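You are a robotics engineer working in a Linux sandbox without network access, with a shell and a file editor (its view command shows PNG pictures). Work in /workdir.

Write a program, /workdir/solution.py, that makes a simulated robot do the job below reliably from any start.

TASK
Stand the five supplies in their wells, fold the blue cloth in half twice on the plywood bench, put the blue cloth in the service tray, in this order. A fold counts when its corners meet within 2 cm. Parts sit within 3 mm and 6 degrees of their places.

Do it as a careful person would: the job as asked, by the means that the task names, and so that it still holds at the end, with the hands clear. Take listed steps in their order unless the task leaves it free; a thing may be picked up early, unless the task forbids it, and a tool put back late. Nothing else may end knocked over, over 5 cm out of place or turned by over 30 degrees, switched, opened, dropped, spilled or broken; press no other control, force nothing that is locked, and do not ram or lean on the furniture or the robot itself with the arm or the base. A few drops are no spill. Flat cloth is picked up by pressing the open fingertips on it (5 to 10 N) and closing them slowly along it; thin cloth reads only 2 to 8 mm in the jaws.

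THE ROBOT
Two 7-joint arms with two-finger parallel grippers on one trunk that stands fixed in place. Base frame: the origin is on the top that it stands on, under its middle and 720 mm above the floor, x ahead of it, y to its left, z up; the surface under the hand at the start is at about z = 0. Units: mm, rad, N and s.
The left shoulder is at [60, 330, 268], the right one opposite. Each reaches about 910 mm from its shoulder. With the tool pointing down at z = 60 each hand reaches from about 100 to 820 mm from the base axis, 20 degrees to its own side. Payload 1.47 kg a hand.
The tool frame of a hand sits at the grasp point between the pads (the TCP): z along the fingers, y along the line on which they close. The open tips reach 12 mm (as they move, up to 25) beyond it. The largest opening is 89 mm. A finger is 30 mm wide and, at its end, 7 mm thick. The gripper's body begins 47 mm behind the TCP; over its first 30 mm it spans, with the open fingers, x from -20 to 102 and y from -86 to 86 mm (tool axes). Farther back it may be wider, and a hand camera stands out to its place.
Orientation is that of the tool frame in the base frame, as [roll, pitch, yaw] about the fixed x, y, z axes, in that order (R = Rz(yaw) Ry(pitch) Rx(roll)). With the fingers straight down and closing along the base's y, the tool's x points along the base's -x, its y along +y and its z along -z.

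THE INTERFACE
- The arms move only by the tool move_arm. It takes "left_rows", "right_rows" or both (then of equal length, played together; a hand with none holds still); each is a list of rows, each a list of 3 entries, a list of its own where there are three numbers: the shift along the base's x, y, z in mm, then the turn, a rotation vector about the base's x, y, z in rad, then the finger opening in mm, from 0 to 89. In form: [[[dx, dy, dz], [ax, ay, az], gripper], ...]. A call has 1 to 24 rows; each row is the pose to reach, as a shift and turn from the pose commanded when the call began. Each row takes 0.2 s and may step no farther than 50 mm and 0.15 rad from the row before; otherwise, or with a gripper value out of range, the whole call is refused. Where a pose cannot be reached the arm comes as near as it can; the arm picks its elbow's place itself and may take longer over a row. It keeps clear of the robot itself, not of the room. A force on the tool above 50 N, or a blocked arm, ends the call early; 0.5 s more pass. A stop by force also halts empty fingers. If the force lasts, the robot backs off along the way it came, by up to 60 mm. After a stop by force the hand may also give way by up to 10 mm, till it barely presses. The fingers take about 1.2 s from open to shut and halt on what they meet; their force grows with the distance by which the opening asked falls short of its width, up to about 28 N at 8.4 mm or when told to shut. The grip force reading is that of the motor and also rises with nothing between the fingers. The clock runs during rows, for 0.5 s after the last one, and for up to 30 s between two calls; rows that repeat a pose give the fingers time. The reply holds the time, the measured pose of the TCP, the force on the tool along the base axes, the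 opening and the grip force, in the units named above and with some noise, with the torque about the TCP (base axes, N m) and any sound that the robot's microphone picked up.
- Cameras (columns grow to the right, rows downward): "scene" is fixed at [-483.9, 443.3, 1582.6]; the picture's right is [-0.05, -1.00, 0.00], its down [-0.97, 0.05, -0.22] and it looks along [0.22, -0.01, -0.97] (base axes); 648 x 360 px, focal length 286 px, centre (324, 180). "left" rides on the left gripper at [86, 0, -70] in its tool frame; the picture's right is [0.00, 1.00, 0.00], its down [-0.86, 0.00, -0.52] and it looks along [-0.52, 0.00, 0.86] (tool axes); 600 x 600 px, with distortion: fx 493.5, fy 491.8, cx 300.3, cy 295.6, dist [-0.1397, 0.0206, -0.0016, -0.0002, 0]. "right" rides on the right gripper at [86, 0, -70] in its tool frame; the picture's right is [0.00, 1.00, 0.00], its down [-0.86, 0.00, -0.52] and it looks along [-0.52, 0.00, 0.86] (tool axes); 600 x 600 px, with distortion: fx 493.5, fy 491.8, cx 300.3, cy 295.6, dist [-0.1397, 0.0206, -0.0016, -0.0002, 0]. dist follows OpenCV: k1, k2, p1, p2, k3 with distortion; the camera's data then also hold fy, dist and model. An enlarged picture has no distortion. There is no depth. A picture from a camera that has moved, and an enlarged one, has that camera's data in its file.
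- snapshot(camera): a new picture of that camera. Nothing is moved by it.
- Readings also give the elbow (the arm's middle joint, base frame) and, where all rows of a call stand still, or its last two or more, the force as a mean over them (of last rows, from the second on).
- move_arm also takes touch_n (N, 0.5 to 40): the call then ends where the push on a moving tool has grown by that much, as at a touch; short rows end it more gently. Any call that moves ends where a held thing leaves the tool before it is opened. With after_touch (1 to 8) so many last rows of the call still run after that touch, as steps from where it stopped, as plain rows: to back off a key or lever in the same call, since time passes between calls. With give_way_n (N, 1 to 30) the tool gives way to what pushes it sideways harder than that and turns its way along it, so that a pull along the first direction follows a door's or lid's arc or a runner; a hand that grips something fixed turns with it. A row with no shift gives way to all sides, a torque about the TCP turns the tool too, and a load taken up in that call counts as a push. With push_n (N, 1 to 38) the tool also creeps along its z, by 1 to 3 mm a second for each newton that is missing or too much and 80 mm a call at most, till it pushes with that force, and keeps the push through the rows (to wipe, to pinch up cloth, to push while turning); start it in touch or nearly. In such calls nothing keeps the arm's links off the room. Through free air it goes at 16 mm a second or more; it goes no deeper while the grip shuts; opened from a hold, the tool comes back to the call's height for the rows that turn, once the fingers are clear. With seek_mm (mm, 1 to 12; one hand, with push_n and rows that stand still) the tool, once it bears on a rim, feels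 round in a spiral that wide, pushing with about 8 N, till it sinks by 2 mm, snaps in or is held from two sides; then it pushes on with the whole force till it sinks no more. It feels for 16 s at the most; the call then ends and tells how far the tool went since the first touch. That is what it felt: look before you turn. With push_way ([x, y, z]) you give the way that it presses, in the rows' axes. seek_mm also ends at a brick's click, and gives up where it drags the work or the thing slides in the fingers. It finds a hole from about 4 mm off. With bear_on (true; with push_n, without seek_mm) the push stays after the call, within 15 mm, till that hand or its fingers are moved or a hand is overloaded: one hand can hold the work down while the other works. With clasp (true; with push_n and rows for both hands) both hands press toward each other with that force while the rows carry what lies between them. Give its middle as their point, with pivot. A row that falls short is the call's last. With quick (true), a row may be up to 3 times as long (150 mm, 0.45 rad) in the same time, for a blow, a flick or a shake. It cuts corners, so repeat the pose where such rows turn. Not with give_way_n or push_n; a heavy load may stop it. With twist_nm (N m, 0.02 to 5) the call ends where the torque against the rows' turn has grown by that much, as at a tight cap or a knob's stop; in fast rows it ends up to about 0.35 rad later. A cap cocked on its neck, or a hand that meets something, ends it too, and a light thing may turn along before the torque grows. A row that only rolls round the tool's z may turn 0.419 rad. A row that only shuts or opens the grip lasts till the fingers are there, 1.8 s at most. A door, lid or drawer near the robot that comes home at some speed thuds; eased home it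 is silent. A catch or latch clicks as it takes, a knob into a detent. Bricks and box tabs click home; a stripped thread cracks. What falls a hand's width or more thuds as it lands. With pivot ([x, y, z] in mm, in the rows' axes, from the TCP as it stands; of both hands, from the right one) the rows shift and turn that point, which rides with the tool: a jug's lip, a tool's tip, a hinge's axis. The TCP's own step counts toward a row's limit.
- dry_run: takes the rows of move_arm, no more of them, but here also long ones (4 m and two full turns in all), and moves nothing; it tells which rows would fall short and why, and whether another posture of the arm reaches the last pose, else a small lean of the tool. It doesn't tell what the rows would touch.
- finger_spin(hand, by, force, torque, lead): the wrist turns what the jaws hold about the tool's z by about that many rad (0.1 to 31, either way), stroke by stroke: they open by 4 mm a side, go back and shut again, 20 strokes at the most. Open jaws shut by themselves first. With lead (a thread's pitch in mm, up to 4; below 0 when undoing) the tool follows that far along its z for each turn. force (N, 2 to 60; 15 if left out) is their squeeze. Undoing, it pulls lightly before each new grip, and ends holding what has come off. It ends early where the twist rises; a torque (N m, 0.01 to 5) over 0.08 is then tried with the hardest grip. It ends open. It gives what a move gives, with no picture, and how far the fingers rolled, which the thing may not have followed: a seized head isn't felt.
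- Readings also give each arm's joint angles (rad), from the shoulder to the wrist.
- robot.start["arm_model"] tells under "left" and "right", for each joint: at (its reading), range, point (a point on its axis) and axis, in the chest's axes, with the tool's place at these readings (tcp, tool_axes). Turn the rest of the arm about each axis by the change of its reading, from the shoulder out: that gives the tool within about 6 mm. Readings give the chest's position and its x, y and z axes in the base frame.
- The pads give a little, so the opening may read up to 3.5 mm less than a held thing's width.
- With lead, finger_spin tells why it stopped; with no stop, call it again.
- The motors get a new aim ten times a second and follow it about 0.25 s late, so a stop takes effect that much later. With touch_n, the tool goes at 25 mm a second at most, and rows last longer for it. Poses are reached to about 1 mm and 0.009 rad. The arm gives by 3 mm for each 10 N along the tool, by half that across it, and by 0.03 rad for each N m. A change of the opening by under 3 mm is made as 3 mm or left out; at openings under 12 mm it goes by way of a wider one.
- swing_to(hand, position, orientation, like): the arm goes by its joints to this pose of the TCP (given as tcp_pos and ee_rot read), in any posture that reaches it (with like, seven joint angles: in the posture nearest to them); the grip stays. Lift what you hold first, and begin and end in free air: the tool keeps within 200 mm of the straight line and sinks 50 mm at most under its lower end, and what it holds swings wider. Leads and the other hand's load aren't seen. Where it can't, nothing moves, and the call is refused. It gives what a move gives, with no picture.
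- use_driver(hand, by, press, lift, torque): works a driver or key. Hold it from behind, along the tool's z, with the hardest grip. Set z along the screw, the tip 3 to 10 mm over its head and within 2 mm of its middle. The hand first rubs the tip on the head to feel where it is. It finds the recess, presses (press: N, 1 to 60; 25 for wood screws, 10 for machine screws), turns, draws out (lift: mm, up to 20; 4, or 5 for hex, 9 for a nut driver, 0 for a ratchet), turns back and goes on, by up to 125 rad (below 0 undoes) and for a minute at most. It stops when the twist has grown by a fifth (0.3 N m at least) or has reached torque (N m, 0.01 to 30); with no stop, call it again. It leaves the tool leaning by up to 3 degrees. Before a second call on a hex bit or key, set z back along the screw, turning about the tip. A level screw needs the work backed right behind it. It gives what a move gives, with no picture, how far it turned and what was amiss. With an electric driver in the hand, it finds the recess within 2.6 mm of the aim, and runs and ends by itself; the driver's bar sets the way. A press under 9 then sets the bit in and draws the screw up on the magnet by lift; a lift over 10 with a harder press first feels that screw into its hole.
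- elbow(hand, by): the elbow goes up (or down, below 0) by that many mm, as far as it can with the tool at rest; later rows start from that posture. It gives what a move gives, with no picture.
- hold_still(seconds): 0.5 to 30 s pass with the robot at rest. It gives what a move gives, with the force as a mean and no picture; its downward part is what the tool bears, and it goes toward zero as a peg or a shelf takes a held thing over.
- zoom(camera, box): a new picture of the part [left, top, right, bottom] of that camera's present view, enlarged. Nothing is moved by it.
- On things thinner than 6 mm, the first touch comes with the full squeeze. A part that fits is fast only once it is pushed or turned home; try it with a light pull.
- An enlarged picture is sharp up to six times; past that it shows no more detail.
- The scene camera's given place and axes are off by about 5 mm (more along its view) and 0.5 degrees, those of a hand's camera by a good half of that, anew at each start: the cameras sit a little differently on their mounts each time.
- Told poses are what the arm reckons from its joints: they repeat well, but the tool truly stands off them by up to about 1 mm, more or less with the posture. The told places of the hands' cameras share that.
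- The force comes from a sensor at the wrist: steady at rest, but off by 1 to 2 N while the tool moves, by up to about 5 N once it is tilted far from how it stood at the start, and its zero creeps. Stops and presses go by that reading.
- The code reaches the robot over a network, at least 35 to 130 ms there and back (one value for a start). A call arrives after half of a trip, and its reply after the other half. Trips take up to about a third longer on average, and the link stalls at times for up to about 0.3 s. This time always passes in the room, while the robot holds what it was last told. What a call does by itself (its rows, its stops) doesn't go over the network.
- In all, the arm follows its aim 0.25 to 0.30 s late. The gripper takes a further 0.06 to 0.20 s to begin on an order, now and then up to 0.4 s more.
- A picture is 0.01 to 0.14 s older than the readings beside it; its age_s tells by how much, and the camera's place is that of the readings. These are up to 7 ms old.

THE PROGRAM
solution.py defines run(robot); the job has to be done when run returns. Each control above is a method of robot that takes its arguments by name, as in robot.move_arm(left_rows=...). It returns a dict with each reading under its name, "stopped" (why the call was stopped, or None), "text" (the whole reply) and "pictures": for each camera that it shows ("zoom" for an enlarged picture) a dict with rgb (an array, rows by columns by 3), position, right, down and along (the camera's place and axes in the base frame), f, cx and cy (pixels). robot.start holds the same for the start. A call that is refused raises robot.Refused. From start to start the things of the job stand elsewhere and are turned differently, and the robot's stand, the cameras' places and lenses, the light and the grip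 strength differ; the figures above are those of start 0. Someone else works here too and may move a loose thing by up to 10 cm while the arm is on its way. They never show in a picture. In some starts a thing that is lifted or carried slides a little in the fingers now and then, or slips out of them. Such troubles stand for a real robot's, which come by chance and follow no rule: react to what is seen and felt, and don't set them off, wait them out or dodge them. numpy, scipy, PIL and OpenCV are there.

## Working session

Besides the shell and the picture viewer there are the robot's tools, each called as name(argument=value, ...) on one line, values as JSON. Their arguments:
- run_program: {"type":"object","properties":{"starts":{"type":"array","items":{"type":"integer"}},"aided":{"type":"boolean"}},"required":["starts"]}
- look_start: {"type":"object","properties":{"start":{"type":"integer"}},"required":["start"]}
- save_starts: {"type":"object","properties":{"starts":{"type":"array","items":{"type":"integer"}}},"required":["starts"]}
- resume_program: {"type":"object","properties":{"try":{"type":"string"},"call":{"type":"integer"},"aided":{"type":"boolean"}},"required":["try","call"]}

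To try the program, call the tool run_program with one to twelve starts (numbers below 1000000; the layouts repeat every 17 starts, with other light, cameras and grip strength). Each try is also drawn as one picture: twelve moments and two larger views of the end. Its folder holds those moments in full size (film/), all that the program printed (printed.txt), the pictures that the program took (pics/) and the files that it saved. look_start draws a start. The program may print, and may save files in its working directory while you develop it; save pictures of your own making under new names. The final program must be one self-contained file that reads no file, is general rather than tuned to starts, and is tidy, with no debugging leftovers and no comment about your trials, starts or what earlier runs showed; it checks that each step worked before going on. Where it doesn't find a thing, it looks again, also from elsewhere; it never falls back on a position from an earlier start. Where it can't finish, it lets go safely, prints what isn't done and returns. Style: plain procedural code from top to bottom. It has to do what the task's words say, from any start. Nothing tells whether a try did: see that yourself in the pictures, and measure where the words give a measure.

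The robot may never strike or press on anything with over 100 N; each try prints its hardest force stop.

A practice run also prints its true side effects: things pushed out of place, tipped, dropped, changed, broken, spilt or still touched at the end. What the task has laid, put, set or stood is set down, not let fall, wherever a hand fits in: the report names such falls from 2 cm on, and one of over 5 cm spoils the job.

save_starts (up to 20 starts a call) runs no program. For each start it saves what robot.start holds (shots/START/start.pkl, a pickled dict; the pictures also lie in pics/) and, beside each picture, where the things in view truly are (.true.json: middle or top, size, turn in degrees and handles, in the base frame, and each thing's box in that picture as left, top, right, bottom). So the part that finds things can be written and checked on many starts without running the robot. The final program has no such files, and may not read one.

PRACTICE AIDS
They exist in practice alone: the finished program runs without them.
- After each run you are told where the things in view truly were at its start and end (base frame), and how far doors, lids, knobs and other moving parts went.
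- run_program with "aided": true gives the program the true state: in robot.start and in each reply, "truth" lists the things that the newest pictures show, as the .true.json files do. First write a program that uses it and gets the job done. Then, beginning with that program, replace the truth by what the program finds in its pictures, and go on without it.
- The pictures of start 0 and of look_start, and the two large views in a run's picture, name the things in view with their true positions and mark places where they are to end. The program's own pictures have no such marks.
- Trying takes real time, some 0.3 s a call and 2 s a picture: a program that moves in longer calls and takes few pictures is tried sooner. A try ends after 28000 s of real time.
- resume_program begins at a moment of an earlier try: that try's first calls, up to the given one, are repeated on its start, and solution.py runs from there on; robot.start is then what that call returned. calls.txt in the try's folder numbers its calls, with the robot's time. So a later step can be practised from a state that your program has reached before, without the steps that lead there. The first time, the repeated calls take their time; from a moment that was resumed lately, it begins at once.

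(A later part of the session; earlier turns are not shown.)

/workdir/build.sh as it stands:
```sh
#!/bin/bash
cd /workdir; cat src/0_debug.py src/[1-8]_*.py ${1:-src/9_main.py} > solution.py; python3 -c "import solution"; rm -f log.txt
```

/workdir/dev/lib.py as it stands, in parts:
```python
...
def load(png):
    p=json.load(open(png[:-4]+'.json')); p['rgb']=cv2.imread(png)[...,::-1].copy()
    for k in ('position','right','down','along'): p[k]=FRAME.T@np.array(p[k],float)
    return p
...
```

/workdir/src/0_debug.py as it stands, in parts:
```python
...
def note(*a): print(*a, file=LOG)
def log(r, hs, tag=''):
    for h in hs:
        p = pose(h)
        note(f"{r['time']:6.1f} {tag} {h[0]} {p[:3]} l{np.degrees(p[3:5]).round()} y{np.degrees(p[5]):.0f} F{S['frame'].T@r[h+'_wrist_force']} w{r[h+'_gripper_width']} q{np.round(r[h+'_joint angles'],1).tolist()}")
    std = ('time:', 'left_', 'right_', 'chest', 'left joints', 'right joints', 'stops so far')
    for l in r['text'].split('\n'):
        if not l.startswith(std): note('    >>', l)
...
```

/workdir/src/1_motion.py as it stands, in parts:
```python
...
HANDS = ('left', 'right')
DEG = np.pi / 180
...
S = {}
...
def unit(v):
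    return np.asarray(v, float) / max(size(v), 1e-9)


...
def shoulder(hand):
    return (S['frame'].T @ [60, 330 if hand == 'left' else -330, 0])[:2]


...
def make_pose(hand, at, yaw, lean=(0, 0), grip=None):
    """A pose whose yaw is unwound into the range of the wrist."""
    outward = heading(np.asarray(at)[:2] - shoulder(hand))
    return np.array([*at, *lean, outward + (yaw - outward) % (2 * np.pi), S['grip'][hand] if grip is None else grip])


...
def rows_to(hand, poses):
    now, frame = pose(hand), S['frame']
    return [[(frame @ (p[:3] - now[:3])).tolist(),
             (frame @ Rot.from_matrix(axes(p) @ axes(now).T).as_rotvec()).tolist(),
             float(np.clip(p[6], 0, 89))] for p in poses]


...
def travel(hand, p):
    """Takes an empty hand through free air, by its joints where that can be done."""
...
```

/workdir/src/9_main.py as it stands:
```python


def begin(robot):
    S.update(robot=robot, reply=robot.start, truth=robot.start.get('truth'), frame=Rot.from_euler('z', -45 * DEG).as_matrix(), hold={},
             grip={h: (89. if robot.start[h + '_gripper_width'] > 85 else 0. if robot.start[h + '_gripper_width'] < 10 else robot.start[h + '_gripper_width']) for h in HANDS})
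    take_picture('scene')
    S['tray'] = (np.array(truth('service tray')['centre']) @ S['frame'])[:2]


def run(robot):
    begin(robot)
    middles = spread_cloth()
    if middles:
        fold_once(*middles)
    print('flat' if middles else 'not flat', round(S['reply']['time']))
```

```bash
cd /workdir && for s in 1 2 8; do echo "#### $s"; grep -v '^ *[0-9.]* .* q\[' runs/030_start$s/log.txt | grep -v '   dry' | cut -c1-200 | head -90; done
```

```text
#### 1
   row score 1.2782718
   row score 1.2777623
   row score 1.3257077
   row score 1.3597922
   row score 1.2856284
   camera 20 [-0.0, 1.8, 0.7] [-0.24, -0.12, 0.08] [271.7, -2.83, -0.03] 0.07
   found contact spray can [-51.3 191.8  12.    nan] 0.63 (array([-51.3, 192.6,  62. ]), 0)
   found flux bottle [ 21.  175.8  12.    nan] 0.69 (array([ 21.4, 176. ,  47. ]), 0)
   found solder tube [114.5 118.5  12.    nan] 0.66 (array([114.5, 118.9,  47. ]), 0)
   found glue tube [215.7  -9.3   0.    3.3] 0.48 (array([-112.5,  127.9,   10. ]), 90)
   found paste jar [ 36. 238.  12.  nan] 0.66 (array([ 36.6, 238.8,  36. ]), 0)
==  contact spray can [-51.3 191.8  12.    nan]
   close contact spray can [-50.9 192.6  12.    nan] 0.55 (array([-51.3, 192.6,  62. ]), 0)
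    >> left hand out of reach, approached as far as the arm can: row 15 (row 15: joint 1 at its end (1 is at the shoulder); short by 27.0 mm and 0.052 rad)
swing refused [367.1  61.6 255.3   0.    0.    3.1  26. ] it found no way there; nothing moved
    >> left hand out of reach, approached as far as the arm can: row 1 (row 1: joint 1 at its end (1 is at the shoulder); short by 112.0 mm and 0.192 rad)
    >> left hand out of reach, approached as far as the arm can: row 6 (row 6: joint 1 at its end (1 is at the shoulder); short by 4.0 mm and 0.017 rad)
    >> heard: thud
   found contact spray can [278.5  48.8  12.    4.6] 0.55 (array([276.7,  47.3,  44. ]), 62)
   found flux bottle [ 21.  175.7  12.    nan] 0.7 (array([ 21.4, 176. ,  47. ]), 0)
   found solder tube [114.5 118.5  12.    nan] 0.66 (array([114.5, 118.9,  47. ]), 0)
   found glue tube [-112.5  126.5    0.     3.1] 0.7 (array([-112.5,  127.9,   10. ]), 90)
   found paste jar [ 36.7 238.7  12.    nan] 0.67 (array([ 36.6, 238.8,  36. ]), 0)
==  flux bottle [ 21.  175.7  12.    nan]
   close flux bottle [ 21.4 176.1  12.    nan] 0.69 (array([ 21.4, 176. ,  47. ]), 0)
    >> stopped in row 16 (left hand): the force on the tool changed by as much as was asked; the commanded pose now lies on the row's line, as far along as the tool got
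   gap -0.3
   row score 0.8475269
   wells [0, 3, 4] [-0.07, -0.09, -0.01]
   close flux bottle [316.5  -2.1   4.    nan] 0.64 (array([316.8,  -3.1,  39. ]), 0)
==  solder tube [114.5 118.5  12.    nan]
   close solder tube [114.9 119.7  12.    nan] 0.59 (array([114.5, 118.9,  47. ]), 0)
    >> left hand out of reach, approached as far as the arm can: row 3 (row 3: the arm would meet the other arm; short by 4.0 mm and 0.0 rad)
    >> stopped in row 3 (left hand): the force on the tool changed by as much as was asked; the commanded pose now lies on the row's line, as far along as the tool got
    >> left hand out of reach, approached as far as the arm can: row 1 (row 1: the arm would meet the other arm; short by 14.0 mm and 0.0 rad)
    >> stopped in row 1 (left hand): the arm was blocked (hand on something outside); the commanded pose is now the measured one
   found contact spray can [185.5  90.7   4.    4.4] 0.71 (array([185. ,  90.2,  23. ]), 90)
   found solder tube [354.5  80.8   4.    5.6] 0.72 (array([354. ,  78.7,  16. ]), 90)
   found glue tube [-112.5  126.5    0.     3.1] 0.69 (array([-112.5,  127.9,   10. ]), 90)
   found paste jar [ 36.  239.2  12.    nan] 0.67 (array([ 36.6, 238.8,  36. ]), 0)
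==  paste jar [ 36.  239.2  12.    nan]
   close paste jar [ 36.8 239.6  12.    nan] 0.68 (array([ 36.6, 238.8,  36. ]), 0)
    >> stopped in row 5 (left hand): the held thing left the tool; the commanded pose is now the measured one
   found contact spray can [184.8  90.7   4.    4.4] 0.72 (array([185. ,  90.2,  23. ]), 90)
   found solder tube [354.5  80.5   4.    5.6] 0.73 (array([354. ,  78.7,  16. ]), 90)
   found glue tube [-108.8  128.     4.     3.1] 0.68 (array([-112.5,  127.9,   10. ]), 90)
   found paste jar [ 36.  242.3  12.    nan] 0.67 (array([ 37.3, 242.3,  36. ]), 0)
==  paste jar [ 36.  242.3  12.    nan]
swing refused [ 37.9 242.  210.    0.    0.    3.   89. ] it found no way there; nothing moved
   close paste jar [ 36.8 243.1  12.    nan] 0.69 (array([ 37.3, 242.3,  36. ]), 0)
    >> stopped in row 16 (left hand): the force on the tool changed by as much as was asked; the commanded pose now lies on the row's line, as far along as the tool got
   gap 0.4
   row score 1.0166831
   wells [0, 2, 3] [0.12, -0.01, 0.02]
   close paste jar [181.1  -3.    4.    nan] 0.69 (array([180.3,  -3.1,  28. ]), 0)
==  contact spray can [184.8  90.7   4.    4.4]
   close contact spray can [185.3  91.6   4.    4.4] 0.69 (array([185. ,  90.2,  23. ]), 90)
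    >> stopped in row 9 (left hand): the force on the tool changed by as much as was asked; the commanded pose now lies on the row's line, as far along as the tool got
   found contact spray can [185.   90.7   4.    4.4] 0.72 (array([185. ,  90.2,  23. ]), 90)
   found solder tube [354.5  80.7   4.    5.6] 0.72 (array([354. ,  78.7,  16. ]), 90)
   found glue tube [-112.5  127.2    0.     3.1] 0.7 (array([-112.5,  127.9,   10. ]), 90)
==  solder tube [354.5  80.7   4.    5.6]
   close solder tube [353.7  80.3   4.    5.5] 0.69 (array([354. ,  78.7,  16. ]), 90)
    >> stopped in row 9 (left hand): the force on the tool changed by as much as was asked; the commanded pose now lies on the row's line, as far along as the tool got
==  solder tube [269.8 123.1   4.    1.6]
   close solder tube [271.1 124.8   4.    1.6] 0.72 (array([270.8, 124.4,  16. ]), 90)
    >> stopped in row 9 (left hand): the force on the tool changed by as much as was asked; the commanded pose now lies on the row's line, as far along as the tool got
==  solder tube [269.8 208.1   4.    nan]
   close solder tube [269.8 209.3   4.    nan] 0.66 (array([269.1, 208.6,  39. ]), 0)
    >> left hand out of reach, approached as far as the arm can: row 3 (row 3: the arm would meet the other arm; short by 4.0 mm and 0.0 rad)
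    >> stopped in row 10 (left hand): the force on the tool changed by as much as was asked; the commanded pose now lies on the row's line, as far along as the tool got
    >> left hand out of reach, approached as far as the arm can: row 2 (row 2: the arm would meet the other arm; short by 21.0 mm and 0.0 rad)
   found contact spray can [185.   90.7   4.    4.4] 0.72 (array([185. ,  90.2,  23. ]), 90)
   found solder tube [272.9  -3.7   4.    nan] 0.61 (array([271.5,  -4.3,  39. ]), 0)
   found glue tube [-109.5  128.     4.     3.1] 0.69 (array([-112.5,  127.9,   10. ]), 90)
==  glue tube [-109.5  128.     4.     3.1]
swing refused [-80.6  74.2 210.    0.    0.    2.1  89. ] it found no way there; nothing moved
    >> left hand out of reach, approached as far as the arm can: row 4 (row 4: the arm would meet the robot's body; short by 16.0 mm and 0.052 rad)
   close glue tube [-110.3  128.     4.     3.1] 0.62 (array([-112.5,  127.9,   10. ]), 90)
    >> stopped in row 7 (left hand): the force on the tool changed by as much as was asked; the commanded pose now lies on the row's line, as far along as the tool got
==  glue tube [269.8 123.1   4.    1.6]
   close glue tube [271.9 126.5   4.    1.6] 0.68 (array([272.2, 125.8,  14. ]), 90)
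    >> stopped in row 9 (left hand): the force on the tool changed by as much as was asked; the commanded pose now lies on the row's line, as far along as the tool got
==  glue tube [269.8 208.1   4.    nan]
   close glue tube [270.2 208.9   4.    nan] 0.69 (array([269.8, 207.9,  34. ]), 0)
    >> stopped in row 16 (left hand): the force on the tool changed by as much as was asked; the commanded pose now lies on the row's line, as far along as the tool got
   gap -0.5
   row score 0.7636968
   wells [0, 3] [0.05, 0.04, -0.01]
   close glue tube [232.3  -2.9   4.    nan] 0.67 (array([232.6,  -3.4,  34. ]), 0)
#### 2
   row score 1.3139281
   row score 1.3112615
   row score 1.3706899
   row score 1.3608102
   row score 1.2477744
   camera 20 [0.3, -1.9, -1.0] [-0.09, 0.15, 0.13] [322.11, -1.99, -0.14] 0.15
   found contact spray can [124.8  85.3  12.    nan] 0.63 (array([124.1,  83.6,  62. ]), 0)
   found flux bottle [-74.  168.    0.    3.1] 0.67 (array([-74.3, 167.2,  16. ]), 90)
   found solder tube [ 46.8 306.3   0.    1.7] 0.63 (array([ 47.2, 306. ,  12. ]), 90)
   found glue tube [-65.2 236.5   0.    3. ] 0.7 (array([-65.5, 236.4,  10. ]), 90)
   found paste jar [ 53.  121.6  12.    nan] 0.7 (array([ 53.5, 122.1,  36. ]), 0)
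==  contact spray can [124.8  85.3  12.    nan]
   close contact spray can [124.4  84.5  12.    nan] 0.52 (array([124.1,  83.6,  62. ]), 0)
    >> stopped in row 16 (left hand): the force on the tool changed by as much as was asked; the commanded pose now lies on the row's line, as far along as the tool got
   gap 0.0
   row score 1.2012849
   wells [1, 2, 3, 4] [-0.14, -0.13, -0.02]
   close contact spray can [416.    0.1   4.    nan] 0.54 (array([415.8,  -3.1,  54. ]), 0)
==  paste jar [ 53.  121.6  12.    nan]
   close paste jar [ 52.6 122.8  12.    nan] 0.67 (array([ 53.5, 122.1,  36. ]), 0)
    >> stopped in row 16 (left hand): the force on the tool changed by as much as was asked; the commanded pose now lies on the row's line, as far along as the tool got
   gap -0.1
   row score 1.0595682
   wells [1, 2, 3] [0.1, 0.17, -0.01]
   close paste jar [231.   -1.4   4.    nan] 0.67 (array([230.5,  -2.3,  28. ]), 0)
==  flux bottle [-74.  168.    0.    3.1]
   close flux bottle [-74.1 168.5   0.    3.1] 0.63 (array([-74.3, 167.2,  16. ]), 90)
    >> stopped in row 9 (left hand): the force on the tool changed by as much as was asked; the commanded pose now lies on the row's line, as far along as the tool got
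==  flux bottle [320.5 124.1   4.    1.6]
   close flux bottle [321.8 125.8   4.    1.6] 0.68 (array([321.5, 124.6,  20. ]), 90)
    >> stopped in row 5 (left hand): the held thing left the tool; the commanded pose is now the measured one
   found flux bottle [317.  115.5   4.    1.5] 0.72 (array([316.5, 114. ,  20. ]), 90)
   found solder tube [ 47.  306.3   0.    1.7] 0.68 (array([ 47.2, 306. ,  12. ]), 90)
   found glue tube [262.3  -5.    4.    3.2] 0.49 (array([-65.5, 236.4,  10. ]), 90)
==  flux bottle [317.  115.5   4.    1.5]
   close flux bottle [317.  115.1   4.    1.5] 0.68 (array([316.5, 114. ,  20. ]), 90)
    >> stopped in row 7 (left hand): the force on the tool changed by as much as was asked; the commanded pose now lies on the row's line, as far along as the tool got
==  flux bottle [320.5 209.1   4.    nan]
   close flux bottle [319.3 212.    4.    nan] 0.59 (array([319.8, 210.1,  39. ]), 0)
    >> stopped in row 5 (left hand): the held thing left the tool; the commanded pose is now the measured one
   found flux bottle [317.9 208.6   4.    nan] 0.66 (array([317.6, 206.6,  39. ]), 0)
   found solder tube [ 47.  307.    0.    1.7] 0.55 (array([ 47.2, 306. ,  12. ]), 90)
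   found glue tube [-65.3 237.    0.    3. ] 0.68 (array([-65.5, 236.4,  10. ]), 90)
==  solder tube [ 47.  307.    0.    1.7]
   close solder tube [ 47.9 307.4   0.    1.8] 0.71 (array([ 47.2, 306. ,  12. ]), 90)
    >> stopped in row 3 (left hand): the force on the tool changed by as much as was asked; the commanded pose now lies on the row's line, as far along as the tool got
==  solder tube [320.5 124.1   4.    1.6]
   close solder tube [323.  124.5   4.    1.6] 0.72 (array([322.9, 123.2,  16. ]), 90)
    >> stopped in row 3 (left hand): the force on the tool changed by as much as was asked; the commanded pose now lies on the row's line, as far along as the tool got
   found flux bottle [318.  208.5   4.    nan] 0.67 (array([317.6, 206.6,  39. ]), 0)
   found solder tube [322.8 124.3   4.    1.6] 0.75 (array([322.9, 123.2,  16. ]), 90)
   found glue tube [-65.2 235.8   0.    3. ] 0.69 (array([-65.5, 236.4,  10. ]), 90)
==  solder tube [322.8 124.3   4.    1.6]
   close solder tube [322.8 124.3   4.    1.6] 0.72 (array([322.9, 123.2,  16. ]), 90)
    >> stopped in row 3 (left hand): the force on the tool changed by as much as was asked; the commanded pose now lies on the row's line, as far along as the tool got
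   found flux bottle [342.5  20.8   0.    2.4] 0.38 (array([317.6, 206.6,  39. ]), 0)
   found solder tube [322.8 125.    4.    1.6] 0.73 (array([322.9, 123.2,  16. ]), 90)
   found glue tube [260.   -7.8   0.    3.2] 0.48 (array([-65.5, 236.4,  10. ]), 90)
==  glue tube [260.   -7.8   0.    3.2]
swing refused [260.   -7.8 210.    0.    0.    2.6  89. ] it found no way there; nothing moved
   close glue tube [259.6  -1.2   0.    3.1] 0.41 (array([-65.5, 236.4,  10. ]), 90)
   found flux bottle [318.  208.5   4.    nan] 0.66 (array([317.6, 206.6,  39. ]), 0)
   found solder tube [323.  124.3   4.    1.6] 0.73 (array([322.9, 123.2,  16. ]), 90)
   found glue tube [-65.2 236.5   0.    3. ] 0.67 (array([-65.5, 236.4,  10. ]), 90)
==  glue tube [-65.2 236.5   0.    3. ]
   close glue tube [-66.1 237.4   0.    3. ] 0.7 (array([-65.5, 236.4,  10. ]), 90)
    >> stopped in row 3 (left hand): the force on the tool changed by as much as was asked; the commanded pose now lies on the row's line, as far along as the tool got
==  glue tube [320.5 124.1   4.    1.6]
   close glue tube [321.  120.8   4.    1.6] 0.43 (array([212.6, 120.8,  14. ]), 90)
   found flux bottle [318.  209.2   4.    nan] 0.66 (array([317.6, 206.6,  39. ]), 0)
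   found solder tube [323.  124.3   4.    1.6] 0.74 (array([322.2, 122.4,  16. ]), 90)
   found glue tube [213.3 121.5   4.    1.6] 0.73 (array([212.6, 120.8,  14. ]), 90)
==  flux bottle [318.  209.2   4.    nan]
   close flux bottle [317.6 208.8   4.    nan] 0.59 (array([317.6, 206.6,  39. ]), 0)
    >> stopped in row 16 (left hand): the force on the tool changed by as much as was asked; the commanded pose now lies on the row's line, as far along as the tool got
   gap 0.5
   row score 0.9154441
   wells [2, 3] [0.15, -0.25, 0.07]
   close flux bottle [367.5  -2.3   4.    nan] 0.61 (array([367. ,  -3.6,  39. ]), 0)
==  solder tube [323.  124.3   4.    1.6]
   close solder tube [323.4 123.9   4.    1.6] 0.73 (array([322.2, 122.4,  16. ]), 90)
    >> stopped in row 10 (left hand): the force on the tool changed by as much as was asked; the commanded pose now lies on the row's line, as far along as the tool got
==  solder tube [320.5 208.8   4.    nan]
   close solder tube [320.5 210.1   4.    nan] 0.63 (array([320.5, 208. ,  39. ]), 0)
    >> stopped in row 16 (left hand): the force on the tool changed by as much as was asked; the commanded pose now lies on the row's line, as far along as the tool got
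   gap 1.3
   row score 0.7729124
   wells [3] False
   close solder tube [322.7  -2.2   4.    nan] 0.7 (array([322.4,  -2.7,  39. ]), 0)
==  glue tube [213.3 121.5   4.    1.6]
#### 8
   row score 1.2807869
   row score 1.2763828
   row score 1.2694016
   row score 1.2457649
   row score 1.1269569
   camera 19 [-1.2, 1.1, 5.0] [0.44, -0.08, -0.26] [370.55, -1.2, 0.28] 0.36
   found contact spray can [-53.7 160.2   0.    3.2] 0.67 (array([-54. , 161.1,  19. ]), 90)
   found flux bottle [ 51.5 114.5  12.    nan] 0.69 (array([ 51.5, 115.3,  47. ]), 0)
   found solder tube [178.5  34.7   0.    4.8] 0.71 (array([179.6,  34.2,  12. ]), 90)
   found glue tube [217.2 222.3  12.    nan] 0.65 (array([218.2, 223.1,  42. ]), 0)
   found paste jar [28.  11.5 12.   nan] 0.46 (array([ 68.8, 316.9,  22. ]), 90)
==  flux bottle [ 51.5 114.5  12.    nan]
   close flux bottle [ 51.9 114.5  12.    nan] 0.67 (array([ 51.5, 115.3,  47. ]), 0)
   gap -0.6
   row score 1.2075126
   wells [0, 2, 3, 4] [-0.49, -0.28, -0.02]
   close flux bottle [414.2  -2.1   4.    nan] 0.61 (array([415.8,  -2.2,  39. ]), 0)
==  glue tube [217.2 222.3  12.    nan]
   close glue tube [216.4 223.5  12.    nan] 0.68 (array([218.2, 223.1,  42. ]), 0)
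    >> stopped in row 16 (left hand): the force on the tool changed by as much as was asked; the commanded pose now lies on the row's line, as far along as the tool got
   gap 0.0
   row score 1.1152467
   wells [0, 1, 2, 4] [0.11, 0.01, 0.02]
   close glue tube [330.3  -3.3   4.    nan] 0.67 (array([332.3,  -2.4,  34. ]), 0)
==  paste jar [28.  11.5 12.   nan]
swing refused [ 28.   11.5 210.    0.    0.    2.3  89. ] it found no way there; nothing moved
    >> left hand out of reach, approached as far as the arm can: row 3 (row 3: the arm would meet the other arm; short by 21.0 mm and 0.157 rad)
   found contact spray can [-53.5 160.    0.    3.2] 0.68 (array([-54. , 161.1,  19. ]), 90)
   found solder tube [177.8  34.8   0.    4.8] 0.72 (array([179.6,  34.2,  12. ]), 90)
   found paste jar [ 67.8 316.5   0.    1.5] 0.59 (array([ 68.8, 316.9,  22. ]), 90)
==  paste jar [ 67.8 316.5   0.    1.5]
   close paste jar [ 67.8 315.7   0.    1.5] 0.6 (array([ 68.8, 316.9,  22. ]), 90)
    >> stopped in row 9 (left hand): the force on the tool changed by as much as was asked; the commanded pose now lies on the row's line, as far along as the tool got
==  paste jar [367.4 124.5   4.    1.6]
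   close paste jar [367.  124.5   4.    1.6] 0.59 (array([368.2, 124.3,  26. ]), 90)
    >> stopped in row 5 (left hand): the held thing left the tool; the commanded pose is now the measured one
   found contact spray can [-53.7 159.8   0.    3.2] 0.67 (array([-54. , 161.1,  19. ]), 90)
   found solder tube [178.7  34.    0.    4.8] 0.71 (array([179.6,  34.2,  12. ]), 90)
   found paste jar [358.8 101.8   4.    1.5] 0.64 (array([359.1, 102.3,  26. ]), 90)
==  contact spray can [-53.7 159.8   0.    3.2]
   close contact spray can [-54.2 159.4   0.    3.2] 0.71 (array([-54. , 161.1,  19. ]), 90)
    >> left hand out of reach, approached as far as the arm can: row 17 (row 17: joint 1 at its end (1 is at the shoulder); short by 12.0 mm and 0.07 rad)
    >> stopped in row 3 (left hand): the force on the tool changed by as much as was asked; the commanded pose now lies on the row's line, as far along as the tool got
==  contact spray can [367.4 124.5   4.    1.6]
   close contact spray can [362.  124.4   4.    1.5] 0.14 (array([449.6,  89.7,  23. ]), 90)
swing refused [450.8 163.  340.5  -0.1  -0.    3.3  89. ] it found no way there; nothing moved
    >> left hand out of reach, approached as far as the arm can: row 3 (row 3: the arm is stretched; short by 40.0 mm and 0.07 rad)
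   found contact spray can [453.   96.8  12.    4.3] 0.37 (array([449.6,  89.7,  23. ]), 90)
   found solder tube [178.7  34.    0.    4.8] 0.72 (array([179.6,  34.2,  12. ]), 90)
   found paste jar [364.4 100.3   0.    1.7] 0.57 (array([363.3, 102.3,  26. ]), 90)
==  solder tube [178.7  34.    0.    4.8]
   close solder tube [178.7  34.9   0.    4.8] 0.68 (array([179.6,  34.2,  12. ]), 90)
    >> stopped in row 3 (left hand): the force on the tool changed by as much as was asked; the commanded pose now lies on the row's line, as far along as the tool got
==  solder tube [367.4 124.5   4.    1.6]
   close solder tube [364.5 122.5   4.    1.4] 0.22 (array([415.6, 125. ,  16. ]), 90)
   found contact spray can [448.3  89.5   4.    1.2] 0.54 (array([449.6,  89.7,  23. ]), 90)
   found solder tube [415.2 124.2   4.    1.4] 0.66 (array([415.6, 125. ,  16. ]), 90)
   found paste jar [372.4 101.5   0.    1.6] 0.58 (array([371.8, 102.4,  26. ]), 90)
==  contact spray can [448.3  89.5   4.    1.2]
   close contact spray can [448.7  89.1   4.    1.2] 0.65 (array([449.6,  89.7,  23. ]), 90)
    >> stopped in row 11 (left hand): the force on the tool changed by as much as was asked; the commanded pose now lies on the row's line, as far along as the tool got
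    >> stopped in row 3 (left hand): the held thing left the tool; the commanded pose is now the measured one
   found contact spray can [451.5  88.    0.    1.2] 0.4 (array([451.7,  89. ,  23. ]), 90)
   found solder tube [398.  108.9   0.    2.7] 0.45 (array([423.4, 122.9,  16. ]), 90)
   found paste jar [372.5 101.8   4.    1.6] 0.62 (array([371.8, 102.4,  26. ]), 90)
==  solder tube [398.  108.9   0.    2.7]
   close solder tube [397.6 112.7   0.    2.7] 0.42 (array([423.4, 122.9,  16. ]), 90)
swing refused [450.8 163.5 340.6  -0.1  -0.    3.3  89. ] it found no way there; nothing moved
    >> left hand out of reach, approached as far as the arm can: row 3 (row 3: the arm is stretched; short by 38.0 mm and 0.052 rad)
   found contact spray can [451.2  88.8   4.    1.2] 0.39 (array([451.7,  89. ,  23. ]), 90)
   found solder tube [399.  107.8   4.    2.7] 0.46 (array([423.4, 122.9,  16. ]), 90)
   found paste jar [28.5 -0.8  4.   nan] 0.48 (array([371.8, 102.4,  26. ]), 90)
==  paste jar [28.5 -0.8  4.   nan]
swing refused [ 28.5  -0.8 210.    0.    0.    2.2  89. ] it found no way there; nothing moved
    >> left hand out of reach, approached as far as the arm can: row 4 (row 4: the arm would meet the robot's body; short by 26.0 mm and 0.07 rad)
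   found contact spray can [450.2  89.2   4.    1.2] 0.53 (array([451.7,  89. ,  23. ]), 90)
   found solder tube [423.2 122.    4.    1.4] 0.66 (array([423.4, 122.9,  16. ]), 90)
   found paste jar [371.6 100.9   0.    1.6] 0.59 (array([371.8, 102.4,  26. ]), 90)
==  paste jar [371.6 100.9   0.    1.6]
   close paste jar [371.2 100.9   0.    1.6] 0.52 (array([371.8, 102.4,  26. ]), 90)
    >> stopped in row 10 (left hand): the force on the tool changed by as much as was asked; the commanded pose now lies on the row's line, as far along as the tool got
    >> stopped in row 9 (left hand): the force on the tool changed by as much as was asked; the commanded pose now lies on the row's line, as far along as the tool got
==  paste jar [367.4 209.5   4.    nan]
   close paste jar [368.6 205.3   4.    nan] 0.64 (array([369.5, 204.9,  28. ]), 0)
    >> left hand out of reach, approached as far as the arm can: row 3 (row 3: the arm would meet the other arm; short by 4.0 mm and 0.0 rad)
    >> stopped in row 11 (left hand): the force on the tool changed by as much as was asked; the commanded pose now lies on the row's line, as far along as the tool got
    >> left hand out of reach, approached as far as the arm can: row 3 (row 3: the arm would meet the other arm; short by 26.0 mm and 0.0 rad)
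   found contact spray can [454.   95.3   4.    4.3] 0.37 (array([453.1,  89. ,  23. ]), 90)
   found solder tube [424.5 120.8   4.    1.4] 0.5 (array([425.5, 120.8,  16. ]), 90)
   found paste jar [266.5  19.5   0.    1.3] 0.47 (array([285. ,  -1.7,  38. ]), 18)
```

```bash
cd /workdir && grep -h '   dry' runs/030_start*/log.txt | grep -v 'every row' | cut -c1-330 | awk 'NR%9==1' | head -30; grep -c '   dry' runs/030_start*/log.txt
```

```text
   dry [-106.5  127.8   31. ] [ -0.   0. 177.] left hand would fall short: row 3 (row 3: joint 2, 4 at its end (1 is at the shoulder); short by 11.0 mm and 0.0 rad; another posture of the arm reaches the last pose)
   dry [-61.8 239.1  29.9] [ -2. -14. 173.] left hand would fall short: row 3 (row 3: joint 2, 4 at its end (1 is at the shoulder); short by 76.0 mm and 0.0 rad; another posture of the arm reaches the last pose)
   dry [28.  11.5 58.7] [  0.  -0. 180.] left hand would fall short: row 1, 2, 3 (row 1: the arm would meet the other arm; short by 109.0 mm and 0.332 rad; no clear posture reaches the last pose from here)
   dry [28.  11.5 58.7] [  0.  -0. 120.] left hand would fall short: row 1, 2, 3 (row 1: the arm would meet the other arm; short by 109.0 mm and 0.855 rad; no clear posture reaches the last pose from here)
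   dry [28.5 -0.8 50.7] [  0.  -0. 120.] left hand would fall short: row 1, 2, 3 (row 1: the arm would meet the robot's body; short by 15.0 mm and 0.105 rad; no clear posture reaches the last pose from here)
   dry [28.5 -0.8 50.7] [  0.   0. 204.] left hand would fall short: row 2, 3 (row 2: the arm would meet the robot's body; short by 37.0 mm and 0.384 rad; no clear posture reaches the last pose from here)
   dry [28.5 -0.8 50.7] [-0. -0. 12.] left hand would fall short: row 1, 2, 3 (row 1: the arm would meet the robot's body; short by 16.0 mm and 1.03 rad; no clear posture reaches the last pose from here)
   dry [259.5  13.5  33.4] [13. -6. 66.] left hand would fall short: row 1, 2, 3 (row 1: the arm would meet the other arm; short by 14.0 mm and 0.401 rad; another posture of the arm reaches the last pose)
   dry [28.3 -0.9 50.7] [-0. -0. 84.] left hand would fall short: row 1, 2, 3 (row 1: the arm would meet the robot's body; short by 15.0 mm and 0.401 rad; no clear posture reaches the last pose from here)
   dry [28.3 -0.9 50.7] [  0.   0. 240.] left hand would fall short: row 2, 3 (row 2: the arm would meet the robot's body; short by 38.0 mm and 0.593 rad; no clear posture reaches the last pose from here)
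   dry [28.3 -0.9 50.7] [ -0.   0. -24.] left hand would fall short: row 1, 2, 3 (row 1: the arm would meet the robot's body; short by 16.0 mm and 1.344 rad; no clear posture reaches the last pose from here)
runs/030_start0/log.txt:5
runs/030_start1/log.txt:24
runs/030_start2/log.txt:33
runs/030_start4/log.txt:10
runs/030_start5/log.txt:9
runs/030_start8/log.txt:97
```

```bash
cd /workdir && cat dev/kin.py | head -80; cat dev/lib.py; cat dev/data.py; python3 - <<'E'
import pickle
s=pickle.load(open('/workdir/shots/0/start.pkl','rb'))
import pprint; pprint.pprint(s['arm_model']['left'],width=200)
E
```

```text
import numpy as np, pickle
from scipy.spatial.transform import Rotation as Rot
M=pickle.load(open('/workdir/shots/0/start.pkl','rb'))['arm_model']
CH=np.array([0,0,268.])
def fk(h,q):
    m=M[h]; R=np.eye(3); t=np.zeros(3); P=[];A=[]
    for p,a,q0,qi in zip(m['point'],m['axis'],m['at'],q):
        p=np.array(p);a=np.array(a)/np.linalg.norm(a)
        P.append(R@p+t+CH);A.append(R@a)
        Ri=Rot.from_rotvec(a*(qi-q0)).as_matrix()
        t=t+R@(p-Ri@p); R=R@Ri
    return R@np.array(m['tcp'])+t+CH,R@np.array(m['tool_axes']).T,np.array(P),np.array(A)
if __name__=='__main__':
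    np.set_printoptions(precision=2,suppress=True)
    for h in M:
        print(h); [print(x) for x in fk(h,np.zeros(7))]
    print(fk('left',[1.92, -0.229, -0.937, 2.262, -0.295, 0.134, -3.058])[:2])
import sys,json,glob,pickle,os,cv2,numpy as np
os.chdir('/tmp')
for f in sorted(glob.glob('/workdir/src/[0-8]_*.py')): exec(compile(open(f).read(),f,'exec'))
os.chdir('/workdir')
LOG=sys.stdout
FRAME=Rot.from_euler('z',-45*DEG).as_matrix()
S['frame']=FRAME
def load(png):
    p=json.load(open(png[:-4]+'.json')); p['rgb']=cv2.imread(png)[...,::-1].copy()
    for k in ('position','right','down','along'): p[k]=FRAME.T@np.array(p[k],float)
    return p
def things(start):
    T={}
    for f in glob.glob(f'/workdir/shots/{start%17}/pics/*.true.json'):
        for t in json.load(open(f))['things']:
            if 'centre' in t: T[t['name']]=dict(t,uv=np.array(t['centre'])@FRAME)
    return T
exec(open('/workdir/dev/lib.py').read())
NAMES={'spray':'contact spray can','flux':'flux bottle','solder':'solder tube','glue':'glue tube','paste':'paste jar'}
def dataset():
    for d in sorted(glob.glob('runs/02[89]_start*')):
        ks=[(os.path.basename(f)[4:-4],pickle.load(open(f,'rb'))) for f in sorted(glob.glob(d+'/K*.pkl'))]
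        T={}
        for tag,k in ks:
            for t in k['truth']:
                if 'tilt' in t: T[t['name']]=t
        m=np.array(T['supplies mat']['centre'])@FRAME; items={}
        for key,n in NAMES.items():
            t=T[n]; c=np.array(t['centre'])@FRAME
            if t['tilt']: a=way((t['yaw']-45)*DEG); a=way((t['yaw']+45)*DEG) if abs(a@unit((c-m)[:2]))<0.6 else a; a=np.array([*a*np.sign(a@(c-m)[:2]),0])
            else: a=np.array([0,0,1.])
            items[key]=(c,a,t['size'][0],t['size'][2])
        yield d,ks,items,m,ks[0][1]['tray']
{'at': [0.76794, 0.03316, 0.06248, 1.78442, -0.00192, 1.32401, -2.31134],
 'axis': [[0.0, 0.0, -1.0], [0.6946, 0.7194, 0.0], [-0.0239, 0.0231, -0.9995], [0.7381, 0.6747, -0.0021], [-0.6538, 0.7161, 0.2443], [0.7385, 0.6743, -0.0001], [0.0001, 0.0001, 1.0]],
 'point': [[60.0, 330.0, 0.0], [60.0, 330.0, 0.0], [67.0, 323.2, 292.9], [102.4, 284.5, 291.1], [339.2, 25.4, 282.6], [339.2, 25.4, 282.6], [390.5, -30.8, 185.6]],
 'range': [[-3.05433, 3.05433], [-2.02458, 2.05949], [-3.05433, 3.05433], [-0.05236, 3.15905], [-3.05433, 3.05433], [-1.65806, 3.10669], [-3.05433, 3.05433]],
 'slides': [False, False, False, False, False, False, False],
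 'tcp': [390.4, -30.8, 35.8],
 'tool_axes': [[-1.0, 0.0006, 0.0001], [0.0006, 1.0, -0.0001], [-0.0001, -0.0001, -1.0]]}
```

```bash
cd /workdir && sed -n '20,50p' runs/030_start1/log.txt | cut -c1-200; echo ......; grep -n -B6 -A3 'held thing left' runs/030_start[128]/log.txt | cut -c1-220 | sed 's/runs.030_start//; s/log.txt//' | head -70
```

```text
==  contact spray can [-51.3 191.8  12.    nan]
  36.3 swing l [  6.6 157.  209.4] l[-0. -0.] y149 F[-0.1 -0.1  0.3] w88.8 q[-0.0, -1.6, 0.8, 2.7, 0.9, 1.9, -1.0]
   dry [-51.3 191.8 103.5] [  0.  -0. 144.] every row is in reach
  38.1  l [-51.7 190.8 204.1] l[0. 1.] y144 F[-0.1 -0.4  0.6] w56.0 q[0.4, -1.5, 0.6, 2.9, 0.6, 1.8, -0.8]
   close contact spray can [-50.9 192.6  12.    nan] 0.55 (array([-51.3, 192.6,  62. ]), 0)
  39.4  l [-50.7 193.5 151.4] l[-0. -0.] y144 F[-0.1 -0.4  0.5] w56.0 q[0.5, -1.6, 0.7, 3.0, 0.7, 1.7, -0.8]
  43.2  l [-50.5 191.8 103.3] l[ 0. -0.] y144 F[-0.5 -0.1  0.5] w56.0 q[1.9, -1.4, -0.8, 3.2, -0.8, 1.4, 0.5]
  44.7  l [-50.6 191.8 103.4] l[ 0. -0.] y144 F[-0.5 -0.2  0.6] w37.7 q[1.9, -1.4, -0.8, 3.2, -0.8, 1.4, 0.5]
  48.4  l [276.5  90.2 195.3] l[0. 0.] y169 F[ 0.1  0.1 -0.3] w37.7 q[3.1, -0.7, -1.6, 1.9, -0.8, 1.3, 0.7]
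    >> left hand out of reach, approached as far as the arm can: row 15 (row 15: joint 1 at its end (1 is at the shoulder); short by 27.0 mm and 0.052 rad)
swing refused [367.1  61.6 255.3   0.    0.    3.1  26. ] it found no way there; nothing moved
  49.4  l [276.2  90.1 195.1] l[0. 0.] y169 F[-0.1  0.1 -0.3] w37.7 q[3.1, -0.7, -1.6, 1.9, -0.8, 1.3, 0.7]
    >> left hand out of reach, approached as far as the arm can: row 1 (row 1: joint 1 at its end (1 is at the shoulder); short by 112.0 mm and 0.192 rad)
  51.3  l [277.6  91.8 184.1] l[0. 0.] y169 F[-0.2 -0.2 -0.4] w37.7 q[3.1, -0.8, -1.6, 1.9, -0.9, 1.3, 0.8]
    >> left hand out of reach, approached as far as the arm can: row 6 (row 6: joint 1 at its end (1 is at the shoulder); short by 4.0 mm and 0.017 rad)
  52.6  l [277.5  91.9 184.1] l[ 0. -0.] y169 F[-0.1 -0.1  0.5] w53.6 q[3.1, -0.8, -1.6, 1.9, -0.9, 1.3, 0.8]
    >> heard: thud
  54.1  l [277.9  91.7 284.2] l[0. 0.] y169 F[ 0.1 -0.1  0.3] w53.6 q[3.1, -0.7, -1.5, 1.7, -0.7, 1.5, 0.7]
  58.9 swing l [108.4 374.7 341.4] l[-0. -8.] y271 F[-0.1 -0.6  0.6] w53.6 q[-0.5, -0.7, 0.6, 2.2, 0.4, 1.7, 0.8]
  60.4  l [108.1 374.7 342.5] l[-0. -8.] y271 F[-0.  -0.3  0.4] w88.3 q[-0.5, -0.7, 0.6, 2.2, 0.4, 1.7, 0.8]
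  63.9 swing l [172.3 178.4 426. ] l[18.  6.] y200 F[0.1 0.3 0.8] w88.3 q[1.7, -0.6, -0.4, 2.0, -0.5, 1.5, 1.0]
  66.0 swing l [296.4 184.3 332.2] l[-2. -1.] y203 F[-0.1 -0.3  0.5] w88.3 q[1.1, 0.1, -0.1, 1.6, 0.0, 1.4, 0.6]
   found contact spray can [278.5  48.8  12.    4.6] 0.55 (array([276.7,  47.3,  44. ]), 62)
   found flux bottle [ 21.  175.7  12.    nan] 0.7 (array([ 21.4, 176. ,  47. ]), 0)
   found solder tube [114.5 118.5  12.    nan] 0.66 (array([114.5, 118.9,  47. ]), 0)
   found glue tube [-112.5  126.5    0.     3.1] 0.7 (array([-112.5,  127.9,   10. ]), 90)
   found paste jar [ 36.7 238.7  12.    nan] 0.67 (array([ 36.6, 238.8,  36. ]), 0)
==  flux bottle [ 21.  175.7  12.    nan]
  72.2 swing l [ 20.8 176.  209.3] l[ 0. -0.] y155 F[-0.  -0.3  0.6] w88.3 q[-0.0, -1.5, 0.8, 2.7, 0.8, 1.8, -0.9]
   dry [ 21.  175.7  73.5] [  0.  -0. 108.] every row is in reach
  74.0  l [ 21.5 175.3 174.2] l[-0.  0.] y108 F[-0.1 -0.4  0.7] w49.6 q[0.2, -1.3, 0.9, 2.8, 0.8, 1.5, -1.6]
......
1/-95- 130.2  l [ 35.6 239.1 159.3] l[-0.  0.] y168 F[ 0.2 -0.2  0.4] w61.6 q[2.1, -1.5, -0.9, 2.8, -0.9, 1.6, 0.8]
1/-96-   close paste jar [ 36.8 239.6  12.    nan] 0.68 (array([ 36.6, 238.8,  36. ]), 0)
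1/-97- 131.4  l [ 37.  239.3 106.2] l[-0.  0.] y168 F[-0.  -0.1  0.3] w61.6 q[2.0, -1.4, -1.1, 2.9, -1.1, 1.6, 0.8]
1/-98- 134.3  l [ 36.6 240.   58.8] l[0. 0.] y168 F[-0.  -0.3  0.7] w61.6 q[2.0, -1.4, -1.3, 3.0, -1.3, 1.5, 0.8]
1/-99- 135.8  l [ 36.5 240.1  59. ] l[0. 0.] y168 F[-0.4 -0.5  1.1] w44.0 q[2.0, -1.4, -1.3, 3.0, -1.3, 1.5, 0.8]
1/-100- 137.3  l [ 68.8 199.9 111.3] l[-0.  0.] y168 F[ 0.1 -0.1  0.5] w31.6 q[2.3, -1.3, -1.2, 2.8, -1.1, 1.5, 1.0]
1/:101:    >> stopped in row 5 (left hand): the held thing left the tool; the commanded pose is now the measured one
1/-102- 138.8  l [ 68.7 199.8 111.3] l[-0.  0.] y168 F[-0.1 -0.1  0.5] w59.6 q[2.3, -1.3, -1.2, 2.8, -1.1, 1.5, 1.0]
1/-103- 140.3  l [ 68.4 199.4 211.8] l[ 0. -0.] y168 F[-0.3 -0.3  0.4] w59.6 q[2.3, -1.3, -0.9, 2.6, -0.8, 1.7, 0.9]
1/-104- 144.2 swing l [154.4 341.4 336.9] l[-1. -4.] y257 F[-0.2 -0.5  0.3] w59.6 q[-0.3, -0.6, 0.7, 2.1, 0.4, 1.6, 0.8]
--
2/-78- 113.6  l [320.8 212.   91.3] l[ -0. -54.] y90 F[ 0.1 -0.   0.4] w48.3 q[0.4, 0.5, 0.1, 1.9, 0.9, 1.2, -2.4]
2/-79-   close flux bottle [321.8 125.8   4.    1.6] 0.68 (array([321.5, 124.6,  20. ]), 90)
2/-80- 114.7  l [321.3 170.7  62.1] l[ -0. -54.] y90 F[ 0.4 -0.   0.3] w48.3 q[0.5, 0.6, 0.2, 2.0, 1.0, 1.1, -2.4]
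2/-81- 117.5  l [321.9 132.3  32.1] l[ -0. -54.] y90 F[ 0.3 -0.   0.2] w48.3 q[0.5, 0.6, 0.2, 2.0, 1.1, 1.0, -2.4]
2/-82- 119.0  l [322.  132.3  32.2] l[ -0. -54.] y90 F[-0.1 -0.1  0.5] w31.3 q[0.5, 0.6, 0.2, 2.0, 1.1, 1.0, -2.4]
2/-83- 120.5  l [322.  144.4  81.9] l[  0. -37.] y90 F[ 0.2 -0.1  0.2] w20.5 q[0.7, 0.4, 0.2, 2.0, 0.8, 0.9, -2.1]
2/:84:    >> stopped in row 5 (left hand): the held thing left the tool; the commanded pose is now the measured one
2/-85- 121.9  l [321.9 144.5  81.6] l[  0. -37.] y90 F[-0.  -0.1  0.1] w48.3 q[0.7, 0.4, 0.2, 2.0, 0.8, 0.9, -2.1]
2/-86- 123.3  l [321.4 174.6 171.2] l[  0. -37.] y90 F[ 0.1  0.1 -0.1] w48.3 q[0.6, 0.3, 0.1, 2.0, 0.7, 1.1, -2.0]
2/-87- 127.3 swing l [107.8 374.5 341.9] l[ 0. -7.] y270 F[0.1 0.1 0.2] w48.3 q[-0.5, -0.7, 0.6, 2.2, 0.4, 1.7, 0.8]
--
2/-110- 156.6  l [320.2 208.7 165.1] l[-0. -0.] y168 F[0.3 0.1 0.3] w48.3 q[0.9, 0.2, 0.0, 2.0, -0.0, 1.0, -0.1]
2/-111-   close flux bottle [319.3 212.    4.    nan] 0.59 (array([319.8, 210.1,  39. ]), 0)
2/-112- 157.7  l [319.5 211.5 112.9] l[0. 0.] y168 F[0.  0.6 0.7] w48.3 q[0.9, 0.3, 0.0, 2.0, -0.0, 0.8, -0.1]
2/-113- 160.6  l [319.3 212.2  65.9] l[0. 0.] y168 F[0.2 0.2 0.2] w48.3 q[0.9, 0.4, 0.0, 2.1, -0.0, 0.7, -0.1]
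2/-114- 162.0  l [319.3 212.1  66.3] l[0. 0.] y168 F[ 0.3 -0.   0.8] w32.0 q[0.9, 0.4, 0.0, 2.1, -0.0, 0.7, -0.1]
2/-115- 163.4  l [319.1 211.9 180.6] l[0. 0.] y168 F[-0.2  0.2  0.1] w20.5 q[0.9, 0.2, 0.1, 2.0, -0.0, 1.0, -0.1]
2/:116:    >> stopped in row 5 (left hand): the held thing left the tool; the commanded pose is now the measured one
2/-117- 164.9  l [319.4 212.1 180.4] l[0. 0.] y168 F[0.4 0.2 0.2] w48.3 q[0.9, 0.2, 0.1, 2.0, -0.0, 1.0, -0.1]
2/-118- 166.3  l [317.6 211.7 280.5] l[0. 0.] y168 F[0.  0.4 0. ] w48.3 q[0.8, 0.1, 0.1, 1.8, -0.0, 1.3, -0.1]
2/-119- 168.5 swing l [108.8 304.9 329.8] l[-0.  0.] y270 F[0.2 0.2 0.2] w48.3 q[-0.4, -0.9, 0.7, 2.3, 0.5, 1.6, 0.9]
--
8/-106- 122.0  l [367.1 212.7  91.7] l[  0. -54.] y90 F[-0.3  0.1  0.1] w63.2 q[0.3, 0.7, 0.4, 1.7, 0.8, 1.1, -2.2]
8/-107-   close paste jar [367.  124.5   4.    1.6] 0.59 (array([368.2, 124.3,  26. ]), 90)
8/-108- 123.2  l [368.2 170.2  60.9] l[ -1. -54.] y89 F[-0.   0.1  0.2] w63.2 q[0.3, 0.7, 0.4, 1.7, 0.8, 1.0, -2.3]
8/-109- 126.0  l [367.2 131.5  32.9] l[ -0. -54.] y89 F[-0.1  0.2  0.4] w63.2 q[0.4, 0.8, 0.4, 1.8, 0.9, 0.9, -2.3]
8/-110- 127.8  l [367.3 131.7  33. ] l[ -0. -54.] y89 F[0.3 0.1 0.7] w43.2 q[0.4, 0.8, 0.4, 1.8, 0.9, 0.9, -2.3]
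8/-111- 129.3  l [366.6 144.5  80.2] l[ -0. -37.] y89 F[ 0.  -0.3 -0.1] w32.0 q[0.5, 0.6, 0.3, 1.8, 0.7, 0.9, -2.0]
8/:112:    >> stopped in row 5 (left hand): the held thing left the tool; the commanded pose is now the measured one
8/-113- 130.7  l [366.7 144.6  80.1] l[ -0. -37.] y89 F[-0.1 -0.2 -0.1] w60.0 q[0.5, 0.6, 0.3, 1.8, 0.7, 0.9, -2.0]
8/-114- 132.1  l [367.  174.6 169.5] l[ -0. -37.] y89 F[-0.6  0.1 -0.1] w60.0 q[0.5, 0.4, 0.3, 1.8, 0.6, 1.1, -1.9]
8/-115- 136.1 swing l [108.2 304.8 329.4] l[-0.  0.] y271 F[ 0.4 -0.3 -0.1] w60.0 q[-0.4, -0.9, 0.7, 2.3, 0.5, 1.6, 0.9]
--
8/-183-   close contact spray can [448.7  89.1   4.    1.2] 0.65 (array([449.6,  89.7,  23. ]), 90)
8/-184- 231.9  l [433.1  89.1  82.3] l[13. -5.] y249 F[0.3 0.  0.2] w55.5 q[1.2, 0.6, -0.2, 1.7, 0.2, 0.6, 1.4]
8/-185- 234.6  l [443.2  86.6  49.5] l[13. -5.] y249 F[0.8 0.1 1.8] w56.0 q[1.2, 0.7, -0.2, 1.6, 0.2, 0.6, 1.3]
8/-186-    >> stopped in row 11 (left hand): the force on the tool changed by as much as was asked; the commanded pose now lies on the row's line, as far along as the tool got
8/-187- 236.6  l [441.7  87.5  52.9] l[13. -5.] y250 F[-2.3  1.6  7.6] w33.2 q[1.2, 0.7, -0.2, 1.6, 0.2, 0.6, 1.3]
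8/-188- 237.7  l [440.7  87.  107.6] l[13. -5.] y250 F[ 0.1 -0.3 -1. ] w24.8 q[1.2, 0.6, -0.2, 1.6, 0.2, 0.7, 1.4]
8/:189:    >> stopped in row 3 (left hand): the held thing left the tool; the commanded pose is now the measured one
8/-190- 239.1  l [440.3  87.2 107.3] l[13. -5.] y250 F[ 0.1 -0.2 -0.2] w53.6 q[1.2, 0.6, -0.2, 1.6, 0.2, 0.7, 1.4]
8/-191- 240.7  l [429.6  91.6 207.1] l[13. -5.] y250 F[ 0.1 -0.1 -0.4] w53.6 q[1.2, 0.5, -0.2, 1.6, 0.2, 0.9, 1.4]
8/-192- 243.3 swing l [109.  304.6 329.2] l[0. 0.] y271 F[ 0.4  0.  -0.5] w53.6 q[-0.4, -0.9, 0.7, 2.3, 0.5, 1.6, 0.9]
```

```bash
cd /workdir && cat > dev/exp_park.py <<'E'


def run(robot):
    S.update({'robot': robot, 'reply': robot.start, 'frame': Rot.from_euler('z', -45 * DEG).as_matrix(), 'hold': {}, 'camera error': {}, 'grip': dict.fromkeys(HANDS, 89.)})
    for park, lean in (((720, -230, 330), 0), ((950, -250, 230), 25), ((1080, -230, 200), 60), ((900, 100, 200), 30)):
        travel('right', make_pose('right', park, np.pi, unit(np.subtract(park[:2], shoulder('right'))) * lean * DEG))
        for yaw in (180, 215):
            travel('left', make_pose('left', (276, 90, 200), yaw * DEG, grip=50))
            S['reply'] = robot.elbow(hand='left', by=200)
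            log(S['reply'], ['left'], 'elbow')
            for u in (232, 276, 316):
                out = []
                for z in (60, 90, 120, 160, 200):
                    text = robot.dry_run(left_rows=rows_to('left', [make_pose('left', (u, 70, z), yaw * DEG), make_pose('left', (u, -60, z), yaw * DEG)]))['text']
                    out.append(text.split('short by')[1].split('mm')[0] if 'short by' in text else 'ok')
                note(park, yaw, u, out)
E
./build.sh dev/exp_park.py
```

```text
(no output)
```

run_program(starts=[1])

```text
start 1: the program ran to its end; ended at 48 s after 141 calls; force stops 1, the hardest at 50 N; side effects: none; picture: runs/031_start1/film.png
truly, at the start (base frame, mm): contact spray can middle [99.0, 173.0, 62.0], turned 23.0 degrees; flux bottle middle [139.0, 110.0, 47.0], turned 151.0 degrees; glue tube middle [10.0, 170.0, 10.0], turned 43.0 degrees; paste jar middle [194.0, 144.0, 36.0], turned -33.0 degrees; blue cloth middle [483.0, -496.0, 21.0], its own corners [[532.0, -598.0, 8.0], [554.0, -506.0, 1.0], [461.0, -427.0, 1.0], [420.0, -587.0, 9.0]], 22% lying open; plywood bench top [64.0, -148.0, 0.0], turned 135.0 degrees; service tray top [300.0, -82.0, 4.0], turned 135.0 degrees; service tray middle [276.0, -106.0, 15.0], turned 135.0 degrees; supplies mat middle [134.0, 106.0, 6.0], turned 135.0 degrees
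truly, at the end (base frame, mm): paste jar middle [194.0, 144.0, 36.0], turned -33.0 degrees; blue cloth middle [483.0, -496.0, 21.0], its own corners [[532.0, -598.0, 8.0], [554.0, -506.0, 1.0], [461.0, -427.0, 1.0], [420.0, -587.0, 9.0]], 22% lying open; plywood bench top [64.0, -148.0, 0.0], turned 135.0 degrees; service tray middle [276.0, -106.0, 15.0], turned 135.0 degrees; supplies mat middle [134.0, 106.0, 6.0], turned 135.0 degrees
```

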